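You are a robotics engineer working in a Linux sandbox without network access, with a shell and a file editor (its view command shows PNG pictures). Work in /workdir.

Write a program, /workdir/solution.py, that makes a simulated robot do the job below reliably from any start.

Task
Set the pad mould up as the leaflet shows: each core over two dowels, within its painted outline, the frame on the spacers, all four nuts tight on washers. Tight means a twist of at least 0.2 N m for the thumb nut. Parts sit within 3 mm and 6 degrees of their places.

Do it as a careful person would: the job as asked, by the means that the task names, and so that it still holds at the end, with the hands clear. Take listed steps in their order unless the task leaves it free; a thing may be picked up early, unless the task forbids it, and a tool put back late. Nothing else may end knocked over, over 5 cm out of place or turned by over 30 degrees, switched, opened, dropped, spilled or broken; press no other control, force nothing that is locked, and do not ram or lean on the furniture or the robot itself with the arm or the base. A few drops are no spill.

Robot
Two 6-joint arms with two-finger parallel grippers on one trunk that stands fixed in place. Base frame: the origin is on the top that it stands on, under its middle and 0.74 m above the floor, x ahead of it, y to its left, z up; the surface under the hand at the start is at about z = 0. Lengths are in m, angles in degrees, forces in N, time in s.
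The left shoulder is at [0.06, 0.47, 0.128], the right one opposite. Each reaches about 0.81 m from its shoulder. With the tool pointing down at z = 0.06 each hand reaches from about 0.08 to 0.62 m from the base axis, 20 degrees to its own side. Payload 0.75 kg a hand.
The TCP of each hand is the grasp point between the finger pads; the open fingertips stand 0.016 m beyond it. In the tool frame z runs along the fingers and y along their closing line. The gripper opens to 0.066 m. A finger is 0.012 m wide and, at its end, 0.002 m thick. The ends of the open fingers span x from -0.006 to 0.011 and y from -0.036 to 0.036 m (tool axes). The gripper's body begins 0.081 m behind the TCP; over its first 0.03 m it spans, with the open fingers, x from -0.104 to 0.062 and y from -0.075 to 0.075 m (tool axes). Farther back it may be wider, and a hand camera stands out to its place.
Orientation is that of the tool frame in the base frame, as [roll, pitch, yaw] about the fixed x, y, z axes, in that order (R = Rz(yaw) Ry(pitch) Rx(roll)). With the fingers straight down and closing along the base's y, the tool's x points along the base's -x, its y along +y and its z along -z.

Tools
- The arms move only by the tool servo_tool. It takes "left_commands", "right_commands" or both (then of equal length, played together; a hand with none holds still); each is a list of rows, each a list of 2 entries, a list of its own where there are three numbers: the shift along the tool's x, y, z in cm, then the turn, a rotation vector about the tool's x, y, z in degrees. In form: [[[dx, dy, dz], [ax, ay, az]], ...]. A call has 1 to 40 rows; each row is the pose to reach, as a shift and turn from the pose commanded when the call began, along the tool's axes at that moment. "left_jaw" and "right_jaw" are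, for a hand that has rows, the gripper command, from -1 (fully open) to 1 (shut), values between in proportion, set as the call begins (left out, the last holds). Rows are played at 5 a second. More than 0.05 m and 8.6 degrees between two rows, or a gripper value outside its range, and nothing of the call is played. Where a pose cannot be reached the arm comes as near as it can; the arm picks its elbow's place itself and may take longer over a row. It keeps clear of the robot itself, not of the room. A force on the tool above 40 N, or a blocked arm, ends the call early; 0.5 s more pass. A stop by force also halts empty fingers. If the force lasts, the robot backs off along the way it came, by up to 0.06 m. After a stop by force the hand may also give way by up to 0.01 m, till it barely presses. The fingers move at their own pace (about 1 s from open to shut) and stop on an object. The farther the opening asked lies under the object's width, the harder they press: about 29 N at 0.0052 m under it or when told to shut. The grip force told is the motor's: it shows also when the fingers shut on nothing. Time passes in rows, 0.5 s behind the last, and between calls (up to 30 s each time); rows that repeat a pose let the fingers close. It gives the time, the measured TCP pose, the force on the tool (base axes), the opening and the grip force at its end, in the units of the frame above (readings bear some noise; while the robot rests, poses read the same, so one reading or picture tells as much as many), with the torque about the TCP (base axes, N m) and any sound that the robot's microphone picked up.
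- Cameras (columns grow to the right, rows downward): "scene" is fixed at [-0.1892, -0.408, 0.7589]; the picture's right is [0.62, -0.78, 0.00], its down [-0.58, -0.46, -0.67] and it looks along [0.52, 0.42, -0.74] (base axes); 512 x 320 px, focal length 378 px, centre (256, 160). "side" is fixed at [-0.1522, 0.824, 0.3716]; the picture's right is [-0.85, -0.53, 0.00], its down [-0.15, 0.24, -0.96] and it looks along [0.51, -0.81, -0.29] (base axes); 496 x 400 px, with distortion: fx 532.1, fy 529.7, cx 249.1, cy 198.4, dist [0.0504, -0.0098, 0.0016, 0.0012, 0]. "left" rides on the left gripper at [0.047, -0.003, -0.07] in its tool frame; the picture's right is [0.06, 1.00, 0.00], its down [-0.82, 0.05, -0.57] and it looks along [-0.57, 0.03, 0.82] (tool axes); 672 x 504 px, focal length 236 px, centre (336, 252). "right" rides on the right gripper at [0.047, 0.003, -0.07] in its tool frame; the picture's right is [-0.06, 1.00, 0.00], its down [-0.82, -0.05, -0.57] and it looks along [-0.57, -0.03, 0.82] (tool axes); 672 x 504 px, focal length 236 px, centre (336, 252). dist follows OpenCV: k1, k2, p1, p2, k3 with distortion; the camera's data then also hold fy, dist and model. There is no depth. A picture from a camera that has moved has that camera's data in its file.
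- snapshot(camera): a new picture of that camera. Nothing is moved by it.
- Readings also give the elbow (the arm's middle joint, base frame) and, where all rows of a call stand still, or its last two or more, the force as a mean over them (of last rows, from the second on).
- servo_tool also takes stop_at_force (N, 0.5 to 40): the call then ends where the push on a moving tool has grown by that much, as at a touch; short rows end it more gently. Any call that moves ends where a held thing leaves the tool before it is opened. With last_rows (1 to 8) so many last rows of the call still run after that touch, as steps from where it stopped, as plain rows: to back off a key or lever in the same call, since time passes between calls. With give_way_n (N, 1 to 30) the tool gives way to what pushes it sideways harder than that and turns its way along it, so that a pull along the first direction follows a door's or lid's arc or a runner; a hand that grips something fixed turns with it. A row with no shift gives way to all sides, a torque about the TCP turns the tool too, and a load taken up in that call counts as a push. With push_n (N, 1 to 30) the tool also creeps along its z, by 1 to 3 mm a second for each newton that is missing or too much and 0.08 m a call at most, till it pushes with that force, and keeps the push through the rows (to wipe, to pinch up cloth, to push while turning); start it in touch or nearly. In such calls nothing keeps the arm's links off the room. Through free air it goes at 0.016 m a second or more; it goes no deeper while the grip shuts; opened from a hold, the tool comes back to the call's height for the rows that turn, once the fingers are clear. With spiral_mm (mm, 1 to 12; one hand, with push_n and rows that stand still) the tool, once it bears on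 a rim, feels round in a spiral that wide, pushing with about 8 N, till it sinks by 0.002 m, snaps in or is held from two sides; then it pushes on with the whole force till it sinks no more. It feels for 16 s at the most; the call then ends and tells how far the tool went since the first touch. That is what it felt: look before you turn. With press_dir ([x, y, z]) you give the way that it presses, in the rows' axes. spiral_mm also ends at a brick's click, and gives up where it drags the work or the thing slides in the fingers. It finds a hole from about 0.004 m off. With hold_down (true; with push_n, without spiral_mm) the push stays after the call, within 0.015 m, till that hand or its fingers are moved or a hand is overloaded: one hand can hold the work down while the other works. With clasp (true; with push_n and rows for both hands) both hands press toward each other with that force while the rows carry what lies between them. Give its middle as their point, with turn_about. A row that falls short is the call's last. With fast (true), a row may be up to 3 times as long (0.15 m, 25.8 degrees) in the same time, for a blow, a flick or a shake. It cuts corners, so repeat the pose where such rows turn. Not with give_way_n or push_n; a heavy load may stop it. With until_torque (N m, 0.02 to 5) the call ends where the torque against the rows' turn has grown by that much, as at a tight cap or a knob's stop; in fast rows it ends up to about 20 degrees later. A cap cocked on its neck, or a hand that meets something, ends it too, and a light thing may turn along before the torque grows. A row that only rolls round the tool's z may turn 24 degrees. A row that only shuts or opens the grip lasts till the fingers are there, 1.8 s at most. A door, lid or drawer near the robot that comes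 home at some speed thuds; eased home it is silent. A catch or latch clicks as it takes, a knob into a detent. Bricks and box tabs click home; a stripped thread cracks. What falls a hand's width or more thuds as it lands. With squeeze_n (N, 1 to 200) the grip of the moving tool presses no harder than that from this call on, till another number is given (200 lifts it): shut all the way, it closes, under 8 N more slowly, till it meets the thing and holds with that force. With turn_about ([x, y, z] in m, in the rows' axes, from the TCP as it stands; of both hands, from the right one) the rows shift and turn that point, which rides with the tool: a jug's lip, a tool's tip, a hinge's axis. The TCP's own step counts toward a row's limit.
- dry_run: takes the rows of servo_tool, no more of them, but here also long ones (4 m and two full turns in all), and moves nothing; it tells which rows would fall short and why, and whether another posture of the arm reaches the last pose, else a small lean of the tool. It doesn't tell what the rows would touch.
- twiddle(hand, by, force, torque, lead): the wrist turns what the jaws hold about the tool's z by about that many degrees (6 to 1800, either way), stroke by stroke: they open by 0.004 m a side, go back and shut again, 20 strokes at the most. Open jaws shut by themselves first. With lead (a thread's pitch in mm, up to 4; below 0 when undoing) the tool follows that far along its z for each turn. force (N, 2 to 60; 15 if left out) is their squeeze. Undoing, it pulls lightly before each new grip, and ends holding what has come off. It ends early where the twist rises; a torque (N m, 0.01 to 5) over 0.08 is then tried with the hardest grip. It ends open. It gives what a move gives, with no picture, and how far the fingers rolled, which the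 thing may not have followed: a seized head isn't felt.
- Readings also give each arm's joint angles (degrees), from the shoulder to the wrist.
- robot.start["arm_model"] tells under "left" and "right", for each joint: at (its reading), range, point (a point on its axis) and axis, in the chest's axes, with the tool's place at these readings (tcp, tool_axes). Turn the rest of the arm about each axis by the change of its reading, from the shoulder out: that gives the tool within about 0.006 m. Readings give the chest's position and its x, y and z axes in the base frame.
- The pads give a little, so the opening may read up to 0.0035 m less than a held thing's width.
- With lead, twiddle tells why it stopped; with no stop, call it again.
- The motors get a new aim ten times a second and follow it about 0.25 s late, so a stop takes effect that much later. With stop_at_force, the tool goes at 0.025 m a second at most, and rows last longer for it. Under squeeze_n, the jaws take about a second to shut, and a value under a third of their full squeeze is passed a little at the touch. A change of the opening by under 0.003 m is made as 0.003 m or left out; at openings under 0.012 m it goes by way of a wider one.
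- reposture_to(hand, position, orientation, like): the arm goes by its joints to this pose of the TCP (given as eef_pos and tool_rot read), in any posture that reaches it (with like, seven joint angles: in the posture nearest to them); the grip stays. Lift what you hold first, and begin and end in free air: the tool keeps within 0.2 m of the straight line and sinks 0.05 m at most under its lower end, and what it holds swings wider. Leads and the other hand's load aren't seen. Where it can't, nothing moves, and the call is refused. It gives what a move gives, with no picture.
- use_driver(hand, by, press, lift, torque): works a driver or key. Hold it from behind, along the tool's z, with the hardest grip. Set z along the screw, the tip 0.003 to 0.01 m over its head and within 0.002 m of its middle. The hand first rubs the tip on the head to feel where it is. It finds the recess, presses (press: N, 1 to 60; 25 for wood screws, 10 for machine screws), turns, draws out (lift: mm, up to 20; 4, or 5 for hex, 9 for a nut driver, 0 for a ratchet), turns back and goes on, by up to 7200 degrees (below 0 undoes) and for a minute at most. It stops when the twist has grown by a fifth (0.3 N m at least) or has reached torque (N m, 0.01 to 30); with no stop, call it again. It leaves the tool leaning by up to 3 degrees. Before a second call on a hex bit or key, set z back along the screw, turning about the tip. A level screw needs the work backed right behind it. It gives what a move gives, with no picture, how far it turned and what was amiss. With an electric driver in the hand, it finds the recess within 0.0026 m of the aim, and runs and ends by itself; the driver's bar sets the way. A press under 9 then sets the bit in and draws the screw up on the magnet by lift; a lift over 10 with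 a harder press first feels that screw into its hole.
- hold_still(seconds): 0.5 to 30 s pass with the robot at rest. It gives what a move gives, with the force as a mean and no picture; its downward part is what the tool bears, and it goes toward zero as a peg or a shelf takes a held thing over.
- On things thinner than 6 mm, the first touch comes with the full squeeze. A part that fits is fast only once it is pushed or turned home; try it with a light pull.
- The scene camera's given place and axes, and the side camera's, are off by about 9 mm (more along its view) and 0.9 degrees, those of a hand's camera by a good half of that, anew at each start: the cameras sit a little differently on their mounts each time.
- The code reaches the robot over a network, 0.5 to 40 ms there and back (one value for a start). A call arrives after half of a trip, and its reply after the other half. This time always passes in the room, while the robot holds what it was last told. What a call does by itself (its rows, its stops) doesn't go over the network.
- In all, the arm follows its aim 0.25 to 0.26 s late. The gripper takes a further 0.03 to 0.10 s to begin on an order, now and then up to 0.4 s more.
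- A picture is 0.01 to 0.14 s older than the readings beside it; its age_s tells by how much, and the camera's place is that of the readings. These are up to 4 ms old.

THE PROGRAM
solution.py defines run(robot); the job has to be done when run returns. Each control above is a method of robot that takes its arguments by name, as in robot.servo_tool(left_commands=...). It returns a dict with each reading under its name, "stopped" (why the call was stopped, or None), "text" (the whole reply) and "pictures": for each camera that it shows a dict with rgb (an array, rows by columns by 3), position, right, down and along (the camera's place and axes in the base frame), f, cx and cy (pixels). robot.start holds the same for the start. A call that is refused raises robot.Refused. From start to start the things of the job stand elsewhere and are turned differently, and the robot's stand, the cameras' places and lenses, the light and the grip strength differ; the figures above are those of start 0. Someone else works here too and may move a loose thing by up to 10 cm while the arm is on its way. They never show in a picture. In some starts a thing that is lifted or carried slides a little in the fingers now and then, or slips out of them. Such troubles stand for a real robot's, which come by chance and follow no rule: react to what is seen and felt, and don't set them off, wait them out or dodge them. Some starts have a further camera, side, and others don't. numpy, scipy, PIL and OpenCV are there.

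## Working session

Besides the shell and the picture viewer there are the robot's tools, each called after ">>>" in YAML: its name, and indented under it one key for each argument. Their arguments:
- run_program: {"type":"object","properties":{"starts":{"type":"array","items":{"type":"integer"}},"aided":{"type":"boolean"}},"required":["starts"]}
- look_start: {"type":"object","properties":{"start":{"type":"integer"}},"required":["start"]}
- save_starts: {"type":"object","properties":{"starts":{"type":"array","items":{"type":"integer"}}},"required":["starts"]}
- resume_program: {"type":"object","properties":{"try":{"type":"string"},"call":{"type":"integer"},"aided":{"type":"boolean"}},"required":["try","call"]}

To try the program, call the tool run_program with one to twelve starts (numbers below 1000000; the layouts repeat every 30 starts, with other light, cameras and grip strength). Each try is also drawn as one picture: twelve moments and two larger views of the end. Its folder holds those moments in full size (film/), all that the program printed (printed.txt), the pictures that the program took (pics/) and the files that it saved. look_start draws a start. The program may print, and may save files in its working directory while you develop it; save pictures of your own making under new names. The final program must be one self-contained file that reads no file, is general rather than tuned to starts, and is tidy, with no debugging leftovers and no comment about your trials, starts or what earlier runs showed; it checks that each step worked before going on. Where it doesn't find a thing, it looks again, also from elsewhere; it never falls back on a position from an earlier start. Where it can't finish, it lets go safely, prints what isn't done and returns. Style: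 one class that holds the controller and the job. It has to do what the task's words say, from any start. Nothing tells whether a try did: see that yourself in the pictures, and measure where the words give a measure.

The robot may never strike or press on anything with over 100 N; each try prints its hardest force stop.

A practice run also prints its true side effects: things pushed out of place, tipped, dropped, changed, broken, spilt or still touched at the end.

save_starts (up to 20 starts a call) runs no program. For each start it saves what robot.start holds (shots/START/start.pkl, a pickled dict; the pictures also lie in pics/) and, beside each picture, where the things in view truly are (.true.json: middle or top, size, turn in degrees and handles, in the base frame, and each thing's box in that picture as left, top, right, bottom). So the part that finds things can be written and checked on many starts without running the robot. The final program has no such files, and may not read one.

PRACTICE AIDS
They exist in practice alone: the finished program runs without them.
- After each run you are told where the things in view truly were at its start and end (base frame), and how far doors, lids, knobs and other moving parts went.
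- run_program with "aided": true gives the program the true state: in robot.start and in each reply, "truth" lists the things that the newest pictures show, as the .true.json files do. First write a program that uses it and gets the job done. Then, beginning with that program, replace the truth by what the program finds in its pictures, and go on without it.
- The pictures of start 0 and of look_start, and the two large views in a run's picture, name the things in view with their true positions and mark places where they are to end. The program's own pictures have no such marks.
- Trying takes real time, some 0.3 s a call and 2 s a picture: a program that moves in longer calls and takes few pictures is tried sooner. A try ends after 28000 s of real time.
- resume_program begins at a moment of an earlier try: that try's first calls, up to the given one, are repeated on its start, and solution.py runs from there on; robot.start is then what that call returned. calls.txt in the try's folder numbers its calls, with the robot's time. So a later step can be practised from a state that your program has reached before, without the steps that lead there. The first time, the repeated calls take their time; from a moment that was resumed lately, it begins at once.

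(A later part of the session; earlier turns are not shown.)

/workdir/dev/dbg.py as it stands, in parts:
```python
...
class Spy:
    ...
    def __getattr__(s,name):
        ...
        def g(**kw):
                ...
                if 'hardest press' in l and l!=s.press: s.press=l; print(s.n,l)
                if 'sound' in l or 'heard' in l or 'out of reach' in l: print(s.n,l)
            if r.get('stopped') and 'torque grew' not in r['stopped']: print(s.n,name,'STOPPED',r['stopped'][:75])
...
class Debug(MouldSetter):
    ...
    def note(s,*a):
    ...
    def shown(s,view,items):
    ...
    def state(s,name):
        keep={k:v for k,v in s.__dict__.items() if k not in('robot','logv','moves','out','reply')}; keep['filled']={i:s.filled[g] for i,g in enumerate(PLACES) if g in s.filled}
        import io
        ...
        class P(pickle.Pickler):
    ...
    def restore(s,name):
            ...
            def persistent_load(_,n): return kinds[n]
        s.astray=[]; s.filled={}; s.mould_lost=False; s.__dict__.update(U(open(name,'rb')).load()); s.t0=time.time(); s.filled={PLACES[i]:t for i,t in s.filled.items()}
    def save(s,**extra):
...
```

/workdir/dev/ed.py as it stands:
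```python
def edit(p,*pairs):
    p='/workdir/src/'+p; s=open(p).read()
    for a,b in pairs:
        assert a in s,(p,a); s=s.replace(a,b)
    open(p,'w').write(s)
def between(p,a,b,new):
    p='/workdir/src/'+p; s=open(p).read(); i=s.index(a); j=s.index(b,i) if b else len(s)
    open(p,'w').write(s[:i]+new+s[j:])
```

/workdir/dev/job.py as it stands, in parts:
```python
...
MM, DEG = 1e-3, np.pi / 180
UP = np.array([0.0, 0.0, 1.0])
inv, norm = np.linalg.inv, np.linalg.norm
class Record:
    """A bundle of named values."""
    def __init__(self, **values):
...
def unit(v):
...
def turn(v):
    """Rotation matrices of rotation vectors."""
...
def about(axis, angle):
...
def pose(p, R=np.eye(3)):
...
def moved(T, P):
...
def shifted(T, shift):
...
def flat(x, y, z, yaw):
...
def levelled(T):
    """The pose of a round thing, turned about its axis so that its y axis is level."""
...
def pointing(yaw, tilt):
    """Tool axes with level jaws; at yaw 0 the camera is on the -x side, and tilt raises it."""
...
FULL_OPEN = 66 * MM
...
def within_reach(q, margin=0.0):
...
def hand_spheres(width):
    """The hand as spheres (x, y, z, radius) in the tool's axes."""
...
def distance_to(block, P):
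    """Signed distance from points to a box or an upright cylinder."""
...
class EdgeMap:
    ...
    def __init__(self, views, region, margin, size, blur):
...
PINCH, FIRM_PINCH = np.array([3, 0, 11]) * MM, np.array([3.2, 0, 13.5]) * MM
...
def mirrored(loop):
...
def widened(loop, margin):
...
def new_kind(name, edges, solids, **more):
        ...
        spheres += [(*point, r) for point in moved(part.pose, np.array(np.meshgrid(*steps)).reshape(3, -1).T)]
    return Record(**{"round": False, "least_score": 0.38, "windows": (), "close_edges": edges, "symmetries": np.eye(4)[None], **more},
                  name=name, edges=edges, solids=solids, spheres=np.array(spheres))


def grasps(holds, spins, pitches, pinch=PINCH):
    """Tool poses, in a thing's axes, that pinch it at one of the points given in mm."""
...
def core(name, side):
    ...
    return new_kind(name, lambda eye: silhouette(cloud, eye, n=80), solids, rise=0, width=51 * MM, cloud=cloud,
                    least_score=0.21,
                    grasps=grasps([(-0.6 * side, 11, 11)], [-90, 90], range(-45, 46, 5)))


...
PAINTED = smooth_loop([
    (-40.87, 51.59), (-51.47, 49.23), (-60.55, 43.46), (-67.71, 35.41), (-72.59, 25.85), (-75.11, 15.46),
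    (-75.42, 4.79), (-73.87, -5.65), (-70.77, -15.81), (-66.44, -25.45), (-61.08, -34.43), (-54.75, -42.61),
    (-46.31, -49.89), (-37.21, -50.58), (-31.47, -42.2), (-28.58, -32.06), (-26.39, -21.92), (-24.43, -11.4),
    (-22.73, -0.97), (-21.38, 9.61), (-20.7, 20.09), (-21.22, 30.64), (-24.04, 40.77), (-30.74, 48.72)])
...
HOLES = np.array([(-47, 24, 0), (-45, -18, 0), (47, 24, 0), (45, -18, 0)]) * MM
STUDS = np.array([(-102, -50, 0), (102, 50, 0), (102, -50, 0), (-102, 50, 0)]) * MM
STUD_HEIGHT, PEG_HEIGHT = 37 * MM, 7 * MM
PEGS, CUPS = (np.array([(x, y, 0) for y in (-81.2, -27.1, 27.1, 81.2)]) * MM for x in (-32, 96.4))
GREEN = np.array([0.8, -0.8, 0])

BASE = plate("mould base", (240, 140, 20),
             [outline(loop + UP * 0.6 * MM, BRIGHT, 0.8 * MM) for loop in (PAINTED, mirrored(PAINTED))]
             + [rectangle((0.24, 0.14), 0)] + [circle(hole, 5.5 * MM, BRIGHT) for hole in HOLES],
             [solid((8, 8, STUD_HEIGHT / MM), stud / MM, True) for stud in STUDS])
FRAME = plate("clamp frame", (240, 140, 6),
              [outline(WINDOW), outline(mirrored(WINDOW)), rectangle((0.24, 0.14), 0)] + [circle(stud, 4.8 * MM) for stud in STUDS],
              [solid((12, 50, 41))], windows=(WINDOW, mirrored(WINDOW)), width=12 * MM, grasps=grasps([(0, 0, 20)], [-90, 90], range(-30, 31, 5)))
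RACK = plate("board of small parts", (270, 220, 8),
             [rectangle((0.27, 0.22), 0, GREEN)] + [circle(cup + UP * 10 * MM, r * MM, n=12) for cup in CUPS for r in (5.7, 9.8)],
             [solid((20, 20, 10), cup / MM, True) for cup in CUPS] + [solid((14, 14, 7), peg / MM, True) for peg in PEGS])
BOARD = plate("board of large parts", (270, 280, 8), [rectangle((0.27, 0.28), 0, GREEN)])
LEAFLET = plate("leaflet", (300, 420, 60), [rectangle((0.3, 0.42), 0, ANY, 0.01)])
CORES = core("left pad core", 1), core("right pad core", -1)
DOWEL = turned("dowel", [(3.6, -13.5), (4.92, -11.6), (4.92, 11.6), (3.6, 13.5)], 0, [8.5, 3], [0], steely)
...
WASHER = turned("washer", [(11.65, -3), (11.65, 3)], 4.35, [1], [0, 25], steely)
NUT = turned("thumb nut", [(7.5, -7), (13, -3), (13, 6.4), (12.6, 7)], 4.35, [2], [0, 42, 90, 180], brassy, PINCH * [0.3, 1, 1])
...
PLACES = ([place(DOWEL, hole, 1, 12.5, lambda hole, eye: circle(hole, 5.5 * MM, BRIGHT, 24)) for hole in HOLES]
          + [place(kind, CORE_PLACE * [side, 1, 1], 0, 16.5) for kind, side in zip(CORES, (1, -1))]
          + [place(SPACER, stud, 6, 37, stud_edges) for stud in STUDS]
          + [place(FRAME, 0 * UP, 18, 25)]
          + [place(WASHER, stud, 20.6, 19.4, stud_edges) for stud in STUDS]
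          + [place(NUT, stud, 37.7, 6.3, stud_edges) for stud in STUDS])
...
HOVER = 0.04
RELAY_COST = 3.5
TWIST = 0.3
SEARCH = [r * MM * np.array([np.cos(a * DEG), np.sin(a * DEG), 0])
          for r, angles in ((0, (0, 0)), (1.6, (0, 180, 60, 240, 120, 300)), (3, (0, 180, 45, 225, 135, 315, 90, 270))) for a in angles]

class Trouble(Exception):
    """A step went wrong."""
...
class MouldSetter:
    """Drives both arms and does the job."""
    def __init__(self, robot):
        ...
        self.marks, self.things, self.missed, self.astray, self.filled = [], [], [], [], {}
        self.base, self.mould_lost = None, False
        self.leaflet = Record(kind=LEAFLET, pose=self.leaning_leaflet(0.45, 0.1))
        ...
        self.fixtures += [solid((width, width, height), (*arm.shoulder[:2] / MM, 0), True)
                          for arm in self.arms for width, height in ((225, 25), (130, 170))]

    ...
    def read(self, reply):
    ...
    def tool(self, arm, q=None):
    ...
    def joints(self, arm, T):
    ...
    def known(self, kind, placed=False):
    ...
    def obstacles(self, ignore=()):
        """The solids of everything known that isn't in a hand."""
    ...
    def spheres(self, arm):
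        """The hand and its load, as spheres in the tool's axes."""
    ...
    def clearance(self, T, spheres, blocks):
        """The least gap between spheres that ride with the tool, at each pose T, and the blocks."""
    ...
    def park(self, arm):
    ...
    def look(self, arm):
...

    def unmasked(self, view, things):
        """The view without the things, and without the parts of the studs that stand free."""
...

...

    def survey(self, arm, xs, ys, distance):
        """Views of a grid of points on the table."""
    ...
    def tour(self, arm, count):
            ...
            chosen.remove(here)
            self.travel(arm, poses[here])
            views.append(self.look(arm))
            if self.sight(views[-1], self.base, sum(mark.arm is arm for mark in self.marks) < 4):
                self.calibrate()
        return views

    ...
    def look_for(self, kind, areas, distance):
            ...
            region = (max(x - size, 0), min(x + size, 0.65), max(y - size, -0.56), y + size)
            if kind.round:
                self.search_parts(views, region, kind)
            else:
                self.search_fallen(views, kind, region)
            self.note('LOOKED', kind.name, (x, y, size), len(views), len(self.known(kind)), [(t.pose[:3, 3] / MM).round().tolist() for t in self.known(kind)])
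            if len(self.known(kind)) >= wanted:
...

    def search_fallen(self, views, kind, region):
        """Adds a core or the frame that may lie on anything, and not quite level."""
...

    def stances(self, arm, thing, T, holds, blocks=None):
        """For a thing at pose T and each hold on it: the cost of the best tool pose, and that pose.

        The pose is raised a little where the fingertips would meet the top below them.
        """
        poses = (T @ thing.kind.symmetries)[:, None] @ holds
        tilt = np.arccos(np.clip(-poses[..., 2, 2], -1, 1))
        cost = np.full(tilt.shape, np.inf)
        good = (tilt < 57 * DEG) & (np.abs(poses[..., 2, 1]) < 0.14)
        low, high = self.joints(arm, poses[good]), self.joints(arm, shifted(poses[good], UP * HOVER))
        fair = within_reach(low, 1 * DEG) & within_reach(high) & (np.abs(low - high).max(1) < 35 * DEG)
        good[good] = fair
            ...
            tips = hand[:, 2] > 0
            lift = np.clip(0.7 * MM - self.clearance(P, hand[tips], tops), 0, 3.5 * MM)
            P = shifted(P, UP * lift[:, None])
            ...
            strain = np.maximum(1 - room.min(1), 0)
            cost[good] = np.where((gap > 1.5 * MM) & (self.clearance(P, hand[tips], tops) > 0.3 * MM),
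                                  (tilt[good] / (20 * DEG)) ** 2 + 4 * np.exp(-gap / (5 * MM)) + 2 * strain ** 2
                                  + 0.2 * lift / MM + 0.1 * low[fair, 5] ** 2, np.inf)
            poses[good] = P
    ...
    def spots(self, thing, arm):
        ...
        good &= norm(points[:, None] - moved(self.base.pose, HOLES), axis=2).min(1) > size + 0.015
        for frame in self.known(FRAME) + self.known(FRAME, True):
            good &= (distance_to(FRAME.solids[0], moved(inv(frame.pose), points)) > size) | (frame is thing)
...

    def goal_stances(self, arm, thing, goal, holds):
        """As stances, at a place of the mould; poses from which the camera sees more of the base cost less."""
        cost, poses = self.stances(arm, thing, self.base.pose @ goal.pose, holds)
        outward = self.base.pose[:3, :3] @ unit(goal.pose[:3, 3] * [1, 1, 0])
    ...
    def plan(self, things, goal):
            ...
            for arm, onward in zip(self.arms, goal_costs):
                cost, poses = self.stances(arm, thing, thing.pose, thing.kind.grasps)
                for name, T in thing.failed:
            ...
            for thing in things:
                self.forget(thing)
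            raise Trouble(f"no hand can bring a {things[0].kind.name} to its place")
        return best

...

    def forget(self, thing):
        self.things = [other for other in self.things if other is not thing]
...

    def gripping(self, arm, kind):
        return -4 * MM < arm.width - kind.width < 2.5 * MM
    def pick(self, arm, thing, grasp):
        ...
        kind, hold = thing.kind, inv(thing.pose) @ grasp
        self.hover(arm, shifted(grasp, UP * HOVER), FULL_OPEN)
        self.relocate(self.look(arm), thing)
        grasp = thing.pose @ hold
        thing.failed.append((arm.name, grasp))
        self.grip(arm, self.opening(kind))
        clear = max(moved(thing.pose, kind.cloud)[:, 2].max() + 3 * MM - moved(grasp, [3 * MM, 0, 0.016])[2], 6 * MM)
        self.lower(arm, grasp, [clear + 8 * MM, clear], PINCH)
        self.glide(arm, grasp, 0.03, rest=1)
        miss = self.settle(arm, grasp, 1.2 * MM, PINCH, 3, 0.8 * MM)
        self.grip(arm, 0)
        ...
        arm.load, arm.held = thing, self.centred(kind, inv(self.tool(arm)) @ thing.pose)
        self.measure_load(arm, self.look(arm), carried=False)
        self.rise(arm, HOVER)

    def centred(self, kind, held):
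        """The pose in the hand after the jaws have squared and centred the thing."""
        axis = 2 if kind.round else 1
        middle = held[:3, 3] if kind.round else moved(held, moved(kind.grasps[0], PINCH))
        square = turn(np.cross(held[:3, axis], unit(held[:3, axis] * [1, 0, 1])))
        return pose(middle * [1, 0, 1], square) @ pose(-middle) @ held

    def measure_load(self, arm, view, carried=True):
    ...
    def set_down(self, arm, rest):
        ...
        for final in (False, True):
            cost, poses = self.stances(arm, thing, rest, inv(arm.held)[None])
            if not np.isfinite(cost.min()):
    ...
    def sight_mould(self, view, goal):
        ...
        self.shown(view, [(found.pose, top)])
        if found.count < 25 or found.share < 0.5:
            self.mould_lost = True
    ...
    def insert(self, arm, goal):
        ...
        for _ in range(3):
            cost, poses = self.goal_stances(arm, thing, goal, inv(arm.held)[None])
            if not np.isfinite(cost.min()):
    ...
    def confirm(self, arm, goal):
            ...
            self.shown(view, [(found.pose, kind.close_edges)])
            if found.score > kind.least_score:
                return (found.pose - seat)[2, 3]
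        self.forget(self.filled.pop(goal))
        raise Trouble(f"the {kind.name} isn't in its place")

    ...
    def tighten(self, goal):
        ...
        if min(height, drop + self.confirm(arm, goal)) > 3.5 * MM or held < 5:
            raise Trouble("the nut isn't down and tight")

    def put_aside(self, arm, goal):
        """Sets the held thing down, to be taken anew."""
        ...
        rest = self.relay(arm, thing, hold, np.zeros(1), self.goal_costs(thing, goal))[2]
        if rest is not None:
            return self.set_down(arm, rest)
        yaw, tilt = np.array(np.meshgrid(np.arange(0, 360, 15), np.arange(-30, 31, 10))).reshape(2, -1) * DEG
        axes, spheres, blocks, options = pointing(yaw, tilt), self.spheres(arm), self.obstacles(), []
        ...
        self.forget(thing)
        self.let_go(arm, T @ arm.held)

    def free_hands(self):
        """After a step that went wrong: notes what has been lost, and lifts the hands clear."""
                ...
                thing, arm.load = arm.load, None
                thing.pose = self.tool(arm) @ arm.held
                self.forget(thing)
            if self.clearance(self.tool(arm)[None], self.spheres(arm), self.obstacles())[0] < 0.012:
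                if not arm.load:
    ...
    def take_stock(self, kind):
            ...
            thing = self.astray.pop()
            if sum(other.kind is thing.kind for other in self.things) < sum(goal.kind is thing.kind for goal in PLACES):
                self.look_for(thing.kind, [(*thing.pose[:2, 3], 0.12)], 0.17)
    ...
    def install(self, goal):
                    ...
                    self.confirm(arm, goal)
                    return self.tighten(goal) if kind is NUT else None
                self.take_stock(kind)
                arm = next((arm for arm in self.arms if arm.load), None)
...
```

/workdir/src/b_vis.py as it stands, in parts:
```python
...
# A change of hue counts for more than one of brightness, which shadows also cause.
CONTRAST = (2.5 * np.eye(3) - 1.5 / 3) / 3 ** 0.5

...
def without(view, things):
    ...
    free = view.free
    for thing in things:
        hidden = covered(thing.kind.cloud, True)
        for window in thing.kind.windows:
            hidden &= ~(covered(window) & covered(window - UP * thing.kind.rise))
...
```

View /workdir/v/t.png

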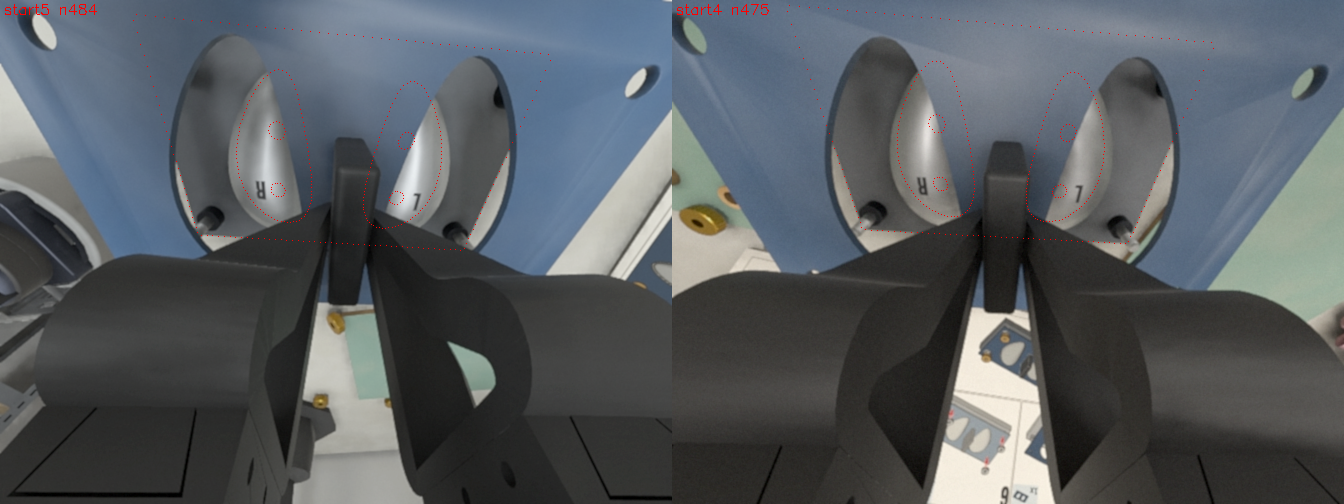

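```bash
cd /workdir/dev && cat > e1.py <<'E'
from ed import *
edit('b_vis.py',("CONTRAST = (2.5 * np.eye(3) - 1.5 / 3) / 3 ** 0.5","CONTRAST = (3.1 * np.eye(3) - 2.2 / 3) / 3 ** 0.5"))
edit('c_things.py',
('"round": False, "least_score": 0.38, "windows"','"round": False, "cants": np.eye(4)[None], "windows"'),
("""                    least_score=0.21,
""","""                    cants=pose(UP * 11 * MM, about(1, np.array([0, -7.5, 7.5]) * DEG)) @ pose(-UP * 11 * MM),
"""),
("""GREEN = np.array""","""# What is painted on the base or sunk into it: the outlines, the letters and the holes.
MARKINGS = ([Record(cloud=widened(loop, 2 * MM), windows=[widened(loop, -2 * MM)], rise=0) for loop in (PAINTED, mirrored(PAINTED))]
            + [Record(cloud=rectangle((0.011, 0.017), 0)[:, :3] + [x, 3 * MM, 0], windows=()) for x in (-46 * MM, 46 * MM)]
            + [Record(cloud=circle(hole, 6.3 * MM)[:, :3], windows=()) for hole in HOLES])
GREEN = np.array"""))
edit('d_job.py',("((225, 25), (130, 170))","((225, 25), (180, 170))"),("TWIST = 0.3\n","TWIST = 0.3\nLEAST_MATCH = 0.3\n"))
between('e_find.py','    def unmasked(','    def survey(','''    def unmasked(self, view, things, markings=False):
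        """The view without the things and the free parts of the studs, and if asked without the base's markings."""
        framed = bool(self.known(FRAME, True))
        cloud = np.vstack([circle(UP * z, 4 * MM)[:, :3] for z in (18 * MM * framed, STUD_HEIGHT)])
        shapes = [Record(cloud=cloud + stud, windows=()) for stud in STUDS] + MARKINGS * (markings and not framed)
        return without(view, things + [Record(kind=shape, pose=self.base.pose) for shape in shapes])

    def small_things(self, but=None):
        return [thing for thing in self.things if (thing.kind.round or thing.kind in CORES) and thing is not but]

    def forget(self, thing):
        self.things.remove(thing)
        self.missed.append(thing)

    def relocate(self, view, thing, least):
        """Finds the thing anew, near where it should be, in a close view. Tells whether it matches at least so well."""
        kind, T = thing.kind, thing.pose
        clear, axes = self.unmasked(view, self.small_things(thing), kind.round), about(2, np.arctan2(T[1, 2], T[0, 2]))
        lean = np.arccos(min(abs(T[2, 2]), 1))
        spread = ([2 * MM, 2 * MM, 0.3 * MM, 0, 0.1 * (3 * DEG < lean < 87 * DEG), 0.1 * (lean > 3 * DEG)] if kind.round
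                  else [5 * MM, 5 * MM, 1 * MM, 0.003, 0.003, 0.05])

        def best(*rings):
            starts = [shifted(T, shift) for radius, n in rings for shift in circle(0, radius * MM, n=n)[:, :3]]
            fits = [fit([clear], kind.close_edges, start, spread, (8, 5, 3, 2)[kind.round:], pose(start[:3, 3], axes)) for start in starts]
            for found in fits:
                found.score *= min(found.total / 30, 1)
            return max(fits, key=lambda found: found.score)

        found = best((0, 1), (3, 4))
        if found.score < 0.45:
            other = best((6, 8), (10, 12))
            found = other if other.score > max(found.score + 0.12, 0.35) else found
        self.note('  relocate', kind.name, '%.2f %.2f' % (found.score, found.share), (found.pose - thing.pose)[:3, 3] / MM)
        self.shown(view, [(thing.pose, kind.close_edges), (found.pose, kind.close_edges)])
        if found.score < least * 0.8 ** self.misses_at(T):
            return False
        thing.pose = found.pose
        return True

    def candidates(self, views, region, kind):
        """Poses at which the views may show a round part within the region, likeliest first."""
        views = [self.unmasked(view, self.small_things(), True) for view in views]
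        edge_map = EdgeMap(views, region, 0.025, MM, 0.6)
        levels = {leaning: [self.ground(edge_map.places, margin) for margin in (-reach, reach)]
                  for leaning, reach in ((False, 3 * MM), (True, 0.012))}
        heights, lift = set(np.unique(levels[True])), PEG_HEIGHT * (kind is WASHER)
        free = np.ones(edge_map.places.shape[:2], np.uint8)
        for part in self.obstacles():
            if part.round and not (kind is WASHER and part.half[0] < 8 * MM):
                middle = (part.pose[:2, 3] - edge_map.places[0, 0, :2]) / MM
                cv2.circle(free, middle.astype(int).tolist(), int(min(part.half[0], 2 * part.half[2]) / MM + 3), 0, -1)
        behind = moved(inv(self.leaflet.pose), edge_map.places)
        free &= (behind[..., 2] > 0) | (np.abs(behind[..., 1]) > LEAFLET.size[1] / 2)

        def allowed(T):
            bottom, (low, high) = moved(T, kind.cloud)[:, 2].min(), levels[abs(T[2, 2]) < 0.99]
            return free * (bottom > low - 2 * MM) * (bottom < high + lift + 2 * MM)

        poses = [T for z in heights | {RACK.size[2] + lift} for T in self.resting_poses(kind, z)]
        fits = [self.fit_part(views, kind, T) for lean in kind.leans for T in edge_map.search(
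            kind.edges, [T for T in poses if abs(T[2, 2] - np.cos(lean)) < 0.01], 20, 0.8 * kind.radius, allowed)]
        if kind is DOWEL:
            fits += [Record(pose=shifted(T, -UP * 2 * MM), score=1.6 * contrast) for z in heights
                     for contrast, T in edge_map.streaks(z + 7 * MM, 4, free * (levels[False][0] == z))]
        for found in fits:
            found.score *= 0.75 ** self.misses_at(found.pose)
        return sorted((found for found in fits if found.score > 0.17), key=lambda found: -found.score)

    def search_parts(self, views, region, kind):
        """Adds the round parts that the views show, till none of the kind is missing. Doubtful ones get a close look."""
        arm, refuted = views[0].arm, []
        for found in self.candidates(views, region, kind):
            middle = found.pose[:3, 3]
            if not self.missing(kind) or len(refuted) == 7:
                break
            if min(distance_to(part, middle) for part in self.obstacles()) > 2 * MM and all(
                    norm((found.pose - T)[:3, 2:] * [0.01, 1]) > 5 * MM for T in refuted):
                thing = self.add(kind, levelled(found.pose))
                self.note('FOUND', kind.name, '%.2f' % found.score, middle / MM, 'lean %.0f' % (np.arccos(min(found.pose[2, 2], 1)) / DEG))
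                if (found.score < 0.5 or kind is DOWEL) and not (
                        self.vantage(arm, middle, 0.135) and self.relocate(self.look(arm), thing, LEAST_MATCH)):
                    self.forget(thing)
                    refuted.append(found.pose)

    def missing(self, kind):
        return sum(goal.kind is kind for goal in PLACES) - sum(thing.kind is kind for thing in self.things)

    def reaches(self, arm, T):
        """Travels to a pose from which to look. Tells whether the arm got there."""
        try:
            self.travel(arm, T)
        except Trouble:
            return False
        return True

    def vantage(self, arm, point, distance):
        """Takes the hand's camera to where it looks down on a point, if the arm can get there."""
        yaw, tilt = np.array(np.meshgrid(np.arange(0, 360, 15), np.arange(-40, 41, 10))).reshape(2, -1) * DEG
        for farther in (0, 0.02, 0.04):
            poses = self.facing(arm, point, distance + farther, pointing(yaw, tilt))
            q = self.joints(arm, poses)
            good = within_reach(q, 2 * DEG) & (self.clearance(poses, self.spheres(arm), self.obstacles()) > 0.022)
            if good.any():
                self.make_room(arm)
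                cost = np.abs(tilt - 10 * DEG) + 0.1 * norm(q - arm.q, axis=1) + 0.1 * np.abs(q[:, 5]) + 9 * ~good
                return self.reaches(arm, poses[np.argmin(cost)])
        return False

''')
edit('e_find.py',("""            self.travel(arm, poses[here])
            views.append(self.look(arm))
            if self.sight(views[-1], self.base, sum(mark.arm is arm for mark in self.marks) < 4):
                self.calibrate()
""","""            if self.reaches(arm, poses[here]):
                views.append(self.look(arm))
                if self.sight(views[-1], self.base, sum(mark.arm is arm for mark in self.marks) < 4):
                    self.calibrate()
"""),
("""            if kind.round:
                self.search_parts(views, region, kind)
            else:
                self.search_fallen(views, kind, region)
            self.note('LOOKED', kind.name, (x, y, size), len(views)""","""            if views:
                (self.search_parts if kind.round else self.search_fallen)(views, region, kind)
            self.note('LOOKED', kind.name, np.array((x, y, size)) / MM, len(views)"""),
("def search_fallen(self, views, kind, region)","def search_fallen(self, views, region, kind)"))
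between('g_handle.py','    def forget(','    def gripping(','''    def lose(self, thing, why):
        """Gives up what is known of a thing, so that it is looked for."""
        self.forget(thing)
        self.astray.append(thing)
        return Trouble(f"the {thing.kind.name} {why}")

''')
edit('g_handle.py',
("""        self.hover(arm, shifted(grasp, UP * HOVER), FULL_OPEN)
        self.relocate(self.look(arm), thing)
        grasp = thing.pose @ hold
        thing.failed.append((arm.name, grasp))
""","""        thing.failed.append((arm.name, grasp))
        self.hover(arm, shifted(grasp, UP * HOVER), FULL_OPEN)
        if not self.relocate(self.look(arm), thing, 0.8 * LEAST_MATCH):
            raise self.lose(thing, "isn't where it was")
        grasp = thing.pose @ hold
"""),
("""            self.forget(thing)
            raise Trouble(f"the fingers missed the {kind.name}")
""","""            raise self.lose(thing, "isn't between the fingers")
"""),
("""        self.measure_load(arm, self.look(arm), carried=False)
""","""        self.measure_load(arm, self.look(arm), carried=False)
        if kind.round and arm.match < 0.17:
            arm.load = None
            raise self.lose(thing, "isn't what the fingers hold")
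"""),
("""        axis = 2 if kind.round else 1
        middle = held[:3, 3] if kind.round else moved(held, moved(kind.grasps[0], PINCH))
        square = turn(np.cross(held[:3, axis], unit(held[:3, axis] * [1, 0, 1])))
""","""        middle = held[:3, 3] if kind.round else moved(held, moved(kind.grasps[0], PINCH))
        axis, squared = (held[:3, 2], [1, 0, 1]) if kind.round else (held[:3, 0], [0, 1, 0])
        square = turn(np.cross(axis, unit(axis * squared)))
"""),
("self.stances(arm, thing, rest, inv(arm.held)[None])","self.stances(arm, thing, rest, inv(arm.held)[None], slack=True)"),
("self.goal_stances(arm, thing, goal, inv(arm.held)[None])","self.goal_stances(arm, thing, goal, inv(arm.held)[None], slack=True)"),
("if found.count < 25 or found.share < 0.5:","if found.count < 0.5 * found.total - 2:"),
("if found.score > kind.least_score:","if found.score > LEAST_MATCH:"),
("""        self.forget(self.filled.pop(goal))
        raise Trouble(f"the {kind.name} isn't in its place")""","""        raise self.lose(self.filled.pop(goal), "isn't in its place")"""),
("""        if rest is not None:
            return self.set_down(arm, rest)
""","""        if rest is None and np.isfinite(self.stances(arm, thing, thing.pose, hold, slack=True)[0].min()):
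            rest = thing.pose
        if rest is not None:
            return self.set_down(arm, rest)
"""),
("""        self.forget(thing)
        self.let_go(arm, T @ arm.held)
""","""        self.let_go(arm, T @ arm.held)
        raise self.lose(thing, "had to be laid down askew")
"""),
("""                thing.pose = self.tool(arm) @ arm.held
                self.forget(thing)
""","""                thing.pose = self.tool(arm) @ arm.held
                self.lose(thing, "has dropped")
"""),
("if sum(other.kind is thing.kind for other in self.things) < sum(goal.kind is thing.kind for goal in PLACES):","if self.missing(thing.kind):"),
("""                    return self.tighten(goal) if kind is NUT else None
""","""                    return self.tighten(goal) if kind is NUT and goal not in self.tight else None
"""),
("""            raise Trouble("the nut isn't down and tight")
""","""            raise Trouble("the nut isn't down and tight")
        self.tight.add(goal)
"""))
edit('d_job.py',("self.base, self.mould_lost = None, False","self.base, self.mould_lost, self.tight = None, False, set()"))
edit('f_plan.py',
("def stances(self, arm, thing, T, holds, blocks=None):","def stances(self, arm, thing, T, holds, slack=False, canted=False):"),
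("""        The pose is raised a little where the fingertips would meet the top below them.
        \"\"\"
        poses = (T @ thing.kind.symmetries)[:, None] @ holds
""","""        The pose is raised a little where the fingertips would meet the top below them. With slack the
        margins are given up that planning keeps. Canted, the jaws may close on the thing a little askew.
        \"\"\"
        poses = (T @ (thing.kind.cants if canted and not thing.kind.round else thing.kind.symmetries))[:, None] @ holds
"""),
("good = (tilt < 57 * DEG) & (np.abs(poses[..., 2, 1]) < 0.14)","good = (tilt < (57 + 5 * slack) * DEG) & (np.abs(poses[..., 2, 1]) < 0.14 + 0.06 * slack)"),
("fair = within_reach(low, 1 * DEG) & within_reach(high) &","fair = within_reach(low, (1 - slack) * DEG) & within_reach(high, -2 * DEG * slack) &"),
("0, 3.5 * MM)","0, (3.5 + 4.5 * slack) * MM)"),
("(gap > 1.5 * MM)","(gap > (1.5 - 2 * slack) * MM)"),
("+ 0.2 * lift / MM + 0.1 * low[fair, 5] ** 2, np.inf)","+ 0.2 * lift / MM + 0.1 * low[fair, 5] ** 2 + 80 * P[:, 2, 1] ** 2, np.inf)"),
("def goal_stances(self, arm, thing, goal, holds):","def goal_stances(self, arm, thing, goal, holds, slack=False):"),
("self.base.pose @ goal.pose, holds)","self.base.pose @ goal.pose, holds, slack)"),
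("self.stances(arm, thing, thing.pose, thing.kind.grasps)","self.stances(arm, thing, thing.pose, thing.kind.grasps, canted=True)"),
("""            for thing in things:
                self.forget(thing)
            raise Trouble(f"no hand can bring a {things[0].kind.name} to its place")""","""            raise [self.lose(thing, "can't be brought to its place by either hand") for thing in things][0]"""),
("""        for frame in self.known(FRAME) +""","""        for doubt in self.missed:
            good &= norm(points[:, :2] - doubt.pose[:2, 3], axis=1) > size + 0.02
        for frame in self.known(FRAME) +"""))
s=open('dbg.py').read().replace("s.astray=[]; s.filled={};","s.astray=[]; s.tight=set(); s.filled={};").replace("keep['filled']=","keep['tight']=set(); keep['filled']="); open('dbg.py','w').write(s)
E
python e1.py && sh mk.sh; grep -n "least_score" job.py; grep -l "plannable\|range(30)" *.py; cat tr.py | head -30
```

```text
f1.py
f2.py
f3.py
m4.py
n1.py
t2.py
import pickle, numpy as np, json
def truth(s):
    d=pickle.load(open(f'/workdir/shots/{s}/start.pkl','rb')); th={}
    for c in d['pictures']:
        for t in json.load(open(f'/workdir/shots/{s}/pics/000_{c}.true.json'))['things']: th[(t['name'],tuple(t['centre']))]=t
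    return d,list(th.values())
```

```bash
cd /workdir/dev && grep -l "\.plan(" *.py; cat $(grep -l "\.plan(" [a-z][0-9]*.py | grep -v -E "q2|e1" | tail -1)
```

```text
job.py
q2.py
```

```bash
cd /workdir/dev && cat > q18.py <<'E'
from q2 import *; from tr import truth
import job
def world(s):
    d,th=truth(s); J=Debug.__new__(Debug); J.out=sys.stdout; MouldSetter.__init__(J,Record(start=d,n=0)); J.leaflet.pose=J.leaning_leaflet(.52,.1)
    for t in th:
        c=np.array(t['centre']); yaw=t['yaw']*DEG if 'yaw' in t else t['turn']*DEG
        for k in (BASE,FRAME,*CORES):
            if k.name==t['name']:
                mid=(k.cloud.min(0)+k.cloud.max(0))/2*[1,1,0]
                z={BASE.name:.02,FRAME.name:.014}.get(k.name,.008); T=flat(c[0],c[1],z,yaw)@pose(-mid); x=J.add(k,T)
                if k is BASE: J.base=x
    f=J.known(FRAME)[0].pose; b=J.base.pose; J.add(BOARD,flat(.35,.38,.008,0))
    J.leaflet.pose=J.leaning_leaflet(b[0,3]+.19,b[1,3])
    return J
if __name__=='__main__':
  for s in map(int,sys.argv[1:]):
    J=world(s); out=[]
    for g in PLACES[4:6]+PLACES[10:11]:
        try:
            arm,th,T,rest=J.plan(J.known(g.kind),g); gap=J.clearance(T[None],hand_spheres(J.opening(g.kind)),J.fixtures[3:4])[0]
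            out.append('%s t%.0f c%.0f g%.0f%s'%(arm.name[0],np.arccos(-T[2,2])/DEG,np.arcsin(T[2,1])/DEG,gap*1e3,' R' if rest is not None else '')); th.pose=J.base.pose@g.pose; th.placed=True
        except Trouble as e: out.append('FAIL')
    print(s,' | '.join(out))
E
python -c "
from tr import truth
print(truth(0)[1][1])"; time python q18.py $(seq 0 29) | grep -v "^[0-9]* l t0 c-\?0 g40 | l t0 c-\?0 g40 | l t0 c-\?0 g40$"
```

```text
{'name': 'left pad core', 'centre': [0.27, 0.271, 0.026], 'size': [0.051, 0.1, 0.036], 'yaw': -7.0, 'tilt': 0, 'foot_top_z': [0.008, 0.044], 'box': [175, 270, 227, 310]}
0 l t0 c0 g40 | l t5 c0 g40 | l t0 c0 g40
1 l t0 c0 g40 | l t5 c0 g39 | l t0 c0 g40
3 l t0 c0 g36 | l t21 c-7 g10 | l t0 c0 g40
4 l t5 c0 g40 | l t8 c-7 g26 | l t0 c0 g40
6 l t5 c0 g40 | l t8 c-7 g20 | l t0 c0 g40
7 l t5 c0 g40 | l t21 c7 g10 | l t0 c0 g40
8 l t0 c0 g40 | l t5 c0 g40 | l t0 c0 g40
9 l t5 c0 g40 | l t5 c0 g40 | l t0 c0 g40
10 l t0 c0 g40 | l t10 c0 g40 | l t0 c0 g40
11 l t0 c0 g40 | l t10 c0 g40 | l t0 c0 g40
12 l t0 c0 g40 | l t10 c0 g22 | l t0 c0 g40
13 l t0 c0 g40 | l t5 c0 g40 | l t0 c0 g40
14 l t0 c0 g40 | l t10 c0 g36 | l t5 c0 g40
15 l t0 c0 g40 | l t5 c0 g40 | l t0 c0 g40
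16 l t0 c0 g40 | l t10 c0 g40 | l t0 c0 g40
17 l t0 c0 g40 | l t5 c0 g40 | l t0 c0 g40
19 l t0 c0 g40 | l t10 c0 g40 | l t0 c0 g40
20 l t0 c0 g40 | l t5 c0 g40 | l t0 c0 g40
21 l t0 c0 g40 | l t5 c0 g40 | l t0 c0 g40
22 l t5 c0 g32 | l t26 c-7 g7 | l t5 c0 g40
23 l t0 c0 g40 | l t10 c0 g28 | l t0 c0 g40
24 l t0 c0 g40 | l t10 c0 g37 | l t0 c0 g40
25 l t0 c0 g40 | l t5 c0 g40 | l t0 c0 g40
26 l t0 c0 g40 | l t0 c0 g28 | l t0 c0 g40
27 l t0 c0 g40 | l t5 c0 g24 | l t0 c0 g40
28 l t0 c0 g40 | l t10 c0 g40 | l t0 c0 g40
29 l t5 c0 g40 | l t0 c0 g40 | l t0 c0 g40
real	0m2.251s
user	0m2.257s
sys	0m0.126s
```

```bash
cd /workdir/dev && cat > e1.py <<'E'
from ed import *
edit('c_things.py',("np.array([0, -7.5, 7.5])","np.array([0, -7.5, 7.5, -11.5, 11.5])"))
edit('f_plan.py',("< 0.14 + 0.06 * slack)","< 0.14 + 0.07 * (slack or canted))"))
E
python e1.py; sh mk.sh; cat > full.py <<'E'
import sys; sys.path.insert(0,'/workdir/dev')
from dbg import *
from itertools import groupby
def run(robot):
    J=Debug(robot)
    try:
        J.tag='tour'; J.get_bearings(); J.state('s0.pkl'); J.tag='job'
        for kind,stage in groupby(PLACES,lambda g:g.kind):
            stage=list(stage)
            for goal in stage:
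                J.install(goal); J.state('p%d.pkl'%PLACES.index(goal))
            for goal in stage[:-1]: J.install(goal)
        for a in J.arms: J.park(a)
        print('ALL DONE')
    except (Trouble,Stuck) as t: J.note('END',t); print(t)
    finally: J.save()
E
cat > q11.py <<'E'
from q2 import *
from q9 import offset
def redo(run):
    L,V=load(run); J=restored(f'/workdir/runs/{run}/s0.pkl'); s=int(run.split('start')[1])%30; d,th=offset(L,s)
    W=[without(v,[J.base]) for v in V if v.tag=='parts'][4:]
    J.things=[t for t in J.things if t.kind is not DOWEL]; x,y=J.known(RACK)[0].pose[:2,3]; J.missed=[]; out=[]; seen=[]
    for t in J.candidates(W,(0.02,x+.2,y-.26,y+.24),DOWEL):
        if any(norm(t.pose[:3,3]-p)<.008 for p in seen) or min(distance_to(p,t.pose[:3,3]) for p in J.obstacles())<.002: continue
        seen.append(t.pose[:3,3]); e=min(norm(t.pose[:3,3]-d-u['centre']) for u in th if 'dowel' in u['name'])
        out.append('%.2f%s%s'%(t.score,'L' if t.pose[2,2]<.99 else '','' if e<.006 else '?%d'%(e*1e3) if e<.03 else '(%d,%d,%d)'%tuple(t.pose[:3,3]*1e3)))
    print(run,' '.join(out[:9]))
for run in sys.argv[1:]: redo(run)
E
python q11.py 027_start{0,1,3,6} & python q11.py 027_start{7,8,4,5}; wait
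```

```text
027_start7 0.41 0.41 0.38 0.27?9 0.27L 0.24?17 0.18?24
027_start8 0.44 0.43 0.36 0.36 0.22(219,-281,13) 0.20(211,-266,13) 0.19?11
027_start4 0.46 0.44 0.44 0.40
027_start5 0.56 0.55 0.49 0.39 0.20?9 0.19(86,-289,13) 0.18(305,-356,21) 0.17(98,-289,13)
027_start0 0.44 0.44 0.43 0.35L
027_start1 0.64L 0.43 0.42 0.41 0.22(534,-114,13) 0.19(517,-110,13) 0.18(187,-222,13) 0.17(507,-119,13)
027_start3 0.51L 0.47 0.40 0.35 0.29?8 0.25(198,58,13) 0.20(137,-190,13)
027_start6 0.53L 0.41 0.40 0.37 0.27(528,-116,13) 0.17(520,46,13) 0.17?13
```

```bash
cd /workdir && sed -i "s/or 'out of reach' in l: print(s.n,l)/or 'out of reach' in l: print(s.n,l[-90:])/" dev/dbg.py && cp dev/full.py solution.py
```

```text
(no output)
```

>>> run_program:
  starts: [33,37,38,30,35,52,39,40,42,46,49,50]

```text
start 33: the program ran to its end; ended at 2411 s after 1186 calls; force stops 0; side effects: none; picture: runs/029_start33/film.png
truly, at the start (base frame, m): mould base middle [0.277, 0.097, 0.029], turned -40.0 degrees; left pad core middle [0.202, 0.317, 0.026], turned -32.0 degrees; right pad core middle [0.221, 0.454, 0.026], turned 0.0 degrees; clamp frame middle [0.359, 0.387, 0.032], turned -90.0 degrees; dowel pin middle [0.191, -0.056, 0.005], turned 178.0 degrees; spacer sleeve middle [0.33, -0.083, 0.014], turned 80.0 degrees; thick washer middle [0.273, -0.099, 0.018], turned 90.0 degrees; dowel pin middle [0.376, -0.23, 0.022], turned 168.0 degrees; spacer sleeve middle [0.366, -0.299, 0.006], turned -69.0 degrees; thick washer middle [0.273, -0.153, 0.018], turned 90.0 degrees; dowel pin middle [0.32, -0.194, 0.022], turned 104.0 degrees; spacer sleeve middle [0.318, -0.156, 0.014], turned 54.0 degrees; thick washer middle [0.273, -0.207, 0.018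], turned 90.0 degrees; dowel pin middle [0.436, -0.18, 0.022], turned -87.0 degrees; spacer sleeve middle [0.427, -0.262, 0.014], turned 7.0 degrees; thick washer middle [0.273, -0.261, 0.018], turned 90.0 degrees
truly, at the end (base frame, m): mould base middle [0.277, 0.097, 0.029], turned -40.0 degrees; left pad core middle [0.24, 0.129, 0.038], turned -40.0 degrees; right pad core middle [0.314, 0.067, 0.038], turned -40.0 degrees; clamp frame middle [0.276, 0.097, 0.055], turned -40.0 degrees; dowel pin middle [0.3, 0.054, 0.021], turned 16.0 degrees; spacer sleeve middle [0.167, 0.125, 0.026], turned -4.0 degrees; thick washer middle [0.167, 0.124, 0.04], turned -4.0 degrees; dowel pin middle [0.328, 0.086, 0.021], turned -180.0 degrees; thick washer middle [0.387, 0.07, 0.04], turned 66.0 degrees; dowel pin middle [0.231, 0.112, 0.021], turned 152.0 degrees; spacer sleeve middle [0.388, 0.07, 0.026], turned 103.0 degrees; thick washer middle [0.323, -0.007, 0.04], turned -1.0 degrees; dowel pin middle [0.256, 0.146, 0.021], turned -52.0 degrees; spacer sleeve middle [0.322, -0.007, 0.026], turned -23.0 degrees; thick washer middle [0.231, 0.201, 0.04], turned -83.0 degrees; thumb nut middle [0.167, 0.124, 0.05], turned 40.0 degrees
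ALL DONE
calls 1186 sim 2411.2 real 2426 in calls 1751

start 37: the program did not end by itself; ended at 154 s after 104 calls; force stops 0; side effects: none; picture: runs/029_start37/film.png
truly, at the start (base frame, m): mould base middle [0.234, 0.088, 0.029], turned -84.0 degrees; left pad core middle [0.204, 0.283, 0.026], turned 2.0 degrees; right pad core middle [0.221, 0.456, 0.026], turned -2.0 degrees; clamp frame middle [0.357, 0.385, 0.032], turned -92.0 degrees; dowel pin middle [0.456, -0.187, 0.005], turned -90.0 degrees; spacer sleeve middle [0.379, -0.028, 0.006], turned 44.0 degrees; thick washer middle [0.273, -0.099, 0.018], turned 90.0 degrees; dowel pin middle [0.302, -0.203, 0.022], turned -94.0 degrees; spacer sleeve middle [0.433, -0.267, 0.014], turned 142.0 degrees; thick washer middle [0.273, -0.153, 0.018], turned 90.0 degrees; dowel pin middle [0.436, -0.214, 0.022], turned -11.0 degrees; spacer sleeve middle [0.449, -0.154, 0.01], turned 97.0 degrees; thick washer middle [0.273, -0.207, 0.018], turned 90.0 degrees; dowel pin middle [0.424, -0.083, 0.022], turned 67.0 degrees; spacer sleeve middle [0.369, -0.177, 0.014], turned -11.0 degrees; thick washer middle [0.273, -0.261, 0.018], turned 90.0 degrees
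truly, at the end (base frame, m): mould base middle [0.234, 0.088, 0.029], turned -84.0 degrees; left pad core middle [0.204, 0.283, 0.026], turned 2.0 degrees; right pad core middle [0.221, 0.456, 0.026], turned -2.0 degrees; clamp frame middle [0.357, 0.385, 0.032], turned -92.0 degrees; dowel pin middle [0.456, -0.187, 0.005], turned -90.0 degrees; spacer sleeve middle [0.379, -0.028, 0.006], turned 44.0 degrees; thick washer middle [0.273, -0.099, 0.018], turned 90.0 degrees; dowel pin middle [0.302, -0.203, 0.022], turned -94.0 degrees; spacer sleeve middle [0.433, -0.267, 0.014], turned 142.0 degrees; thick washer middle [0.273, -0.153, 0.018], turned 90.0 degrees; dowel pin middle [0.436, -0.214, 0.022], turned -11.0 degrees; spacer sleeve middle [0.449, -0.154, 0.01], turned 97.0 degrees; thick washer middle [0.273, -0.207, 0.018], turned 90.0 degrees; dowel pin middle [0.424, -0.083, 0.022], turned 67.0 degrees; spacer sleeve middle [0.369, -0.177, 0.014], turned -11.0 degrees; thick washer middle [0.273, -0.261, 0.018], turned 90.0 degrees

start 38: the simulator could not run this start; take another

start 30: the simulator could not run this start; take another

start 35: the simulator could not run this start; take another

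start 52: the simulator could not run this start; take another

start 39: the program ran to its end; ended at 2503 s after 1268 calls; force stops 0; side effects: none; picture: runs/029_start39/film.png
truly, at the start (base frame, m): mould base middle [0.325, 0.104, 0.029], turned -39.0 degrees; left pad core middle [0.246, 0.325, 0.026], turned -18.0 degrees; right pad core middle [0.27, 0.48, 0.026], turned -132.0 degrees; clamp frame middle [0.407, 0.395, 0.032], turned -90.0 degrees; dowel pin middle [0.417, -0.228, 0.022], turned -2.0 degrees; spacer sleeve middle [0.421, -0.127, 0.014], turned -46.0 degrees; thick washer middle [0.319, -0.092, 0.018], turned 91.0 degrees; dowel pin middle [0.39, -0.266, 0.022], turned 22.0 degrees; spacer sleeve middle [0.363, -0.233, 0.014], turned -128.0 degrees; thick washer middle [0.32, -0.146, 0.018], turned 91.0 degrees; dowel pin middle [0.404, -0.298, 0.014], turned 153.0 degrees; spacer sleeve middle [0.399, -0.179, 0.014], turned 145.0 degrees; thick washer middle [0.322, -0.2, 0.018], turned 91.0 degrees; dowel pin middle [0.5, -0.075, 0.005], turned -91.0 degrees; spacer sleeve middle [0.486, -0.194, 0.014], turned 145.0 degrees; thick washer middle [0.323, -0.254, 0.018], turned 91.0 degrees
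truly, at the end (base frame, m): mould base middle [0.325, 0.104, 0.029], turned -39.0 degrees; left pad core middle [0.288, 0.134, 0.038], turned -39.0 degrees; right pad core middle [0.364, 0.073, 0.038], turned -39.0 degrees; clamp frame middle [0.325, 0.104, 0.055], turned -40.0 degrees; dowel pin middle [0.304, 0.152, 0.021], turned 12.0 degrees; spacer sleeve middle [0.279, 0.208, 0.026], turned -151.0 degrees; thick washer middle [0.215, 0.13, 0.04], turned -2.0 degrees; dowel pin middle [0.279, 0.118, 0.021], turned 79.0 degrees; spacer sleeve middle [0.215, 0.13, 0.026], turned -45.0 degrees; thick washer middle [0.436, 0.077, 0.04], turned 133.0 degrees; dowel pin middle [0.377, 0.093, 0.021], turned 154.0 degrees; spacer sleeve middle [0.372, 0.0, 0.026], turned 74.0 degrees; thick washer middle [0.372, 0.001, 0.04], turned -4.0 degrees; dowel pin middle [0.349, 0.061, 0.021], turned -52.0 degrees; spacer sleeve middle [0.436, 0.078, 0.026], turned -137.0 degrees; thick washer middle [0.278, 0.207, 0.04], turned -93.0 degrees
ALL DONE
calls 1268 sim 2502.8 real 2409 in calls 1721

start 40: the simulator could not run this start; take another

start 42: the simulator could not run this start; take another

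start 46: the program ran to its end; ended at 2358 s after 1207 calls; force stops 0; side effects: none; picture: runs/029_start46/film.png
truly, at the start (base frame, m): mould base middle [0.332, 0.063, 0.029], turned 15.0 degrees; left pad core middle [0.266, 0.265, 0.026], turned 99.0 degrees; right pad core middle [0.257, 0.402, 0.026], turned 56.0 degrees; clamp frame middle [0.41, 0.356, 0.032], turned -88.0 degrees; dowel pin middle [0.457, -0.236, 0.022], turned -158.0 degrees; spacer sleeve middle [0.413, -0.084, 0.014], turned -124.0 degrees; thick washer middle [0.323, -0.099, 0.018], turned 90.0 degrees; dowel pin middle [0.499, -0.14, 0.014], turned -51.0 degrees; spacer sleeve middle [0.389, -0.19, 0.014], turned -35.0 degrees; thick washer middle [0.323, -0.153, 0.018], turned 90.0 degrees; dowel pin middle [0.468, -0.267, 0.022], turned -164.0 degrees; spacer sleeve middle [0.42, -0.236, 0.014], turned -27.0 degrees; thick washer middle [0.323, -0.207, 0.018], turned 90.0 degrees; dowel pin middle [0.356, -0.271, 0.022], turned 68.0 degrees; spacer sleeve middle [0.469, -0.176, 0.014], turned -7.0 degrees; thick washer middle [0.323, -0.261, 0.018], turned 90.0 degrees
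truly, at the end (base frame, m): mould base middle [0.333, 0.063, 0.029], turned 15.0 degrees; left pad core middle [0.286, 0.051, 0.038], turned 16.0 degrees; right pad core middle [0.38, 0.075, 0.038], turned 14.0 degrees; clamp frame middle [0.332, 0.063, 0.055], turned 15.0 degrees; dowel pin middle [0.372, 0.098, 0.021], turned -173.0 degrees; thick washer middle [0.418, 0.137, 0.04], turned 171.0 degrees; spacer sleeve middle [0.247, -0.011, 0.026], turned 104.0 degrees; thick washer middle [0.444, 0.04, 0.04], turned 81.0 degrees; dowel pin middle [0.381, 0.057, 0.021], turned -122.0 degrees; spacer sleeve middle [0.444, 0.04, 0.026], turned 24.0 degrees; thick washer middle [0.247, -0.012, 0.04], turned -140.0 degrees; dowel pin middle [0.293, 0.034, 0.021], turned -115.0 degrees; thick washer middle [0.221, 0.085, 0.04], turned -170.0 degrees; thumb nut middle [0.418, 0.137, 0.05], turned 135.0 degrees; thumb nut middle [0.221, 0.085, 0.05], turned -43.0 degrees; thumb nut middle [0.444, 0.041, 0.05], turned -29.0 degrees
ALL DONE
calls 1207 sim 2358.3 real 2345 in calls 1678

start 49: the simulator could not run this start; take another

start 50: the simulator could not run this start; take another
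```

```bash
cd /workdir/runs; for d in 029*; do echo $d $(ls $d | tr '\n' ' ' | cut -c1-100) $(wc -l < $d/notes.txt 2>/dev/null) "|" $(tail -n1 $d/notes.txt 2>/dev/null | cut -c1-80); done; cat 029_start37/printed.txt | tail -3; tail -n2 029_start37/calls.txt | cut -c1-200; dmesg 2>/dev/null | tail -5; free -m; cat /sys/fs/cgroup/memory.events /sys/fs/cgroup/memory.max /sys/fs/cgroup/memory.peak 2>/dev/null; df -h /workdir | tail -1; du -sh /workdir/runs
```

```text
029_start30 notes.txt pics printed.txt solution.py 0 |
029_start33 calls.txt film film.png log.pkl notes.txt p0.pkl p1.pkl p10.pkl p11.pkl p12.pkl p13.pkl p14.pkl p15. 439 | 1184 seated thumb nut 0.41 [ 0.4 0.5 -6.1 -0.4 0.3 -0. ]
029_start35 notes.txt pics printed.txt solution.py 0 |
029_start37 calls.txt film film.png notes.txt pics printed.txt solution.py 0 |
029_start38 notes.txt pics printed.txt solution.py 0 |
029_start39 calls.txt film film.png log.pkl notes.txt p0.pkl p1.pkl p10.pkl p11.pkl p12.pkl p13.pkl p14.pkl p15. 447 | 1266 seated thumb nut 0.90 [ 0.7 0.8 -8.4 -0.7 0.4 -0. ]
029_start40 notes.txt pics printed.txt solution.py 0 |
029_start42 notes.txt pics printed.txt solution.py 0 |
029_start46 calls.txt film film.png log.pkl notes.txt p0.pkl p1.pkl p10.pkl p11.pkl p12.pkl p13.pkl p14.pkl p15. 445 | 1205 seated thumb nut 0.87 [ 0.8 0. -9.1 -0. 0.5 -0. ]
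029_start49 notes.txt pics printed.txt solution.py 0 |
029_start50 notes.txt pics printed.txt solution.py 0 |
029_start52 notes.txt pics printed.txt solution.py 0 |
103 154.4 s servo_tool
104 154.4 s snapshot
               total        used        free      shared  buff/cache   available
Mem:            3984         364        3398          13         451        3619
Swap:              0           0           0
/dev/vda        252G  6.0G   76G   8% /
3.7G	/workdir/runs
```

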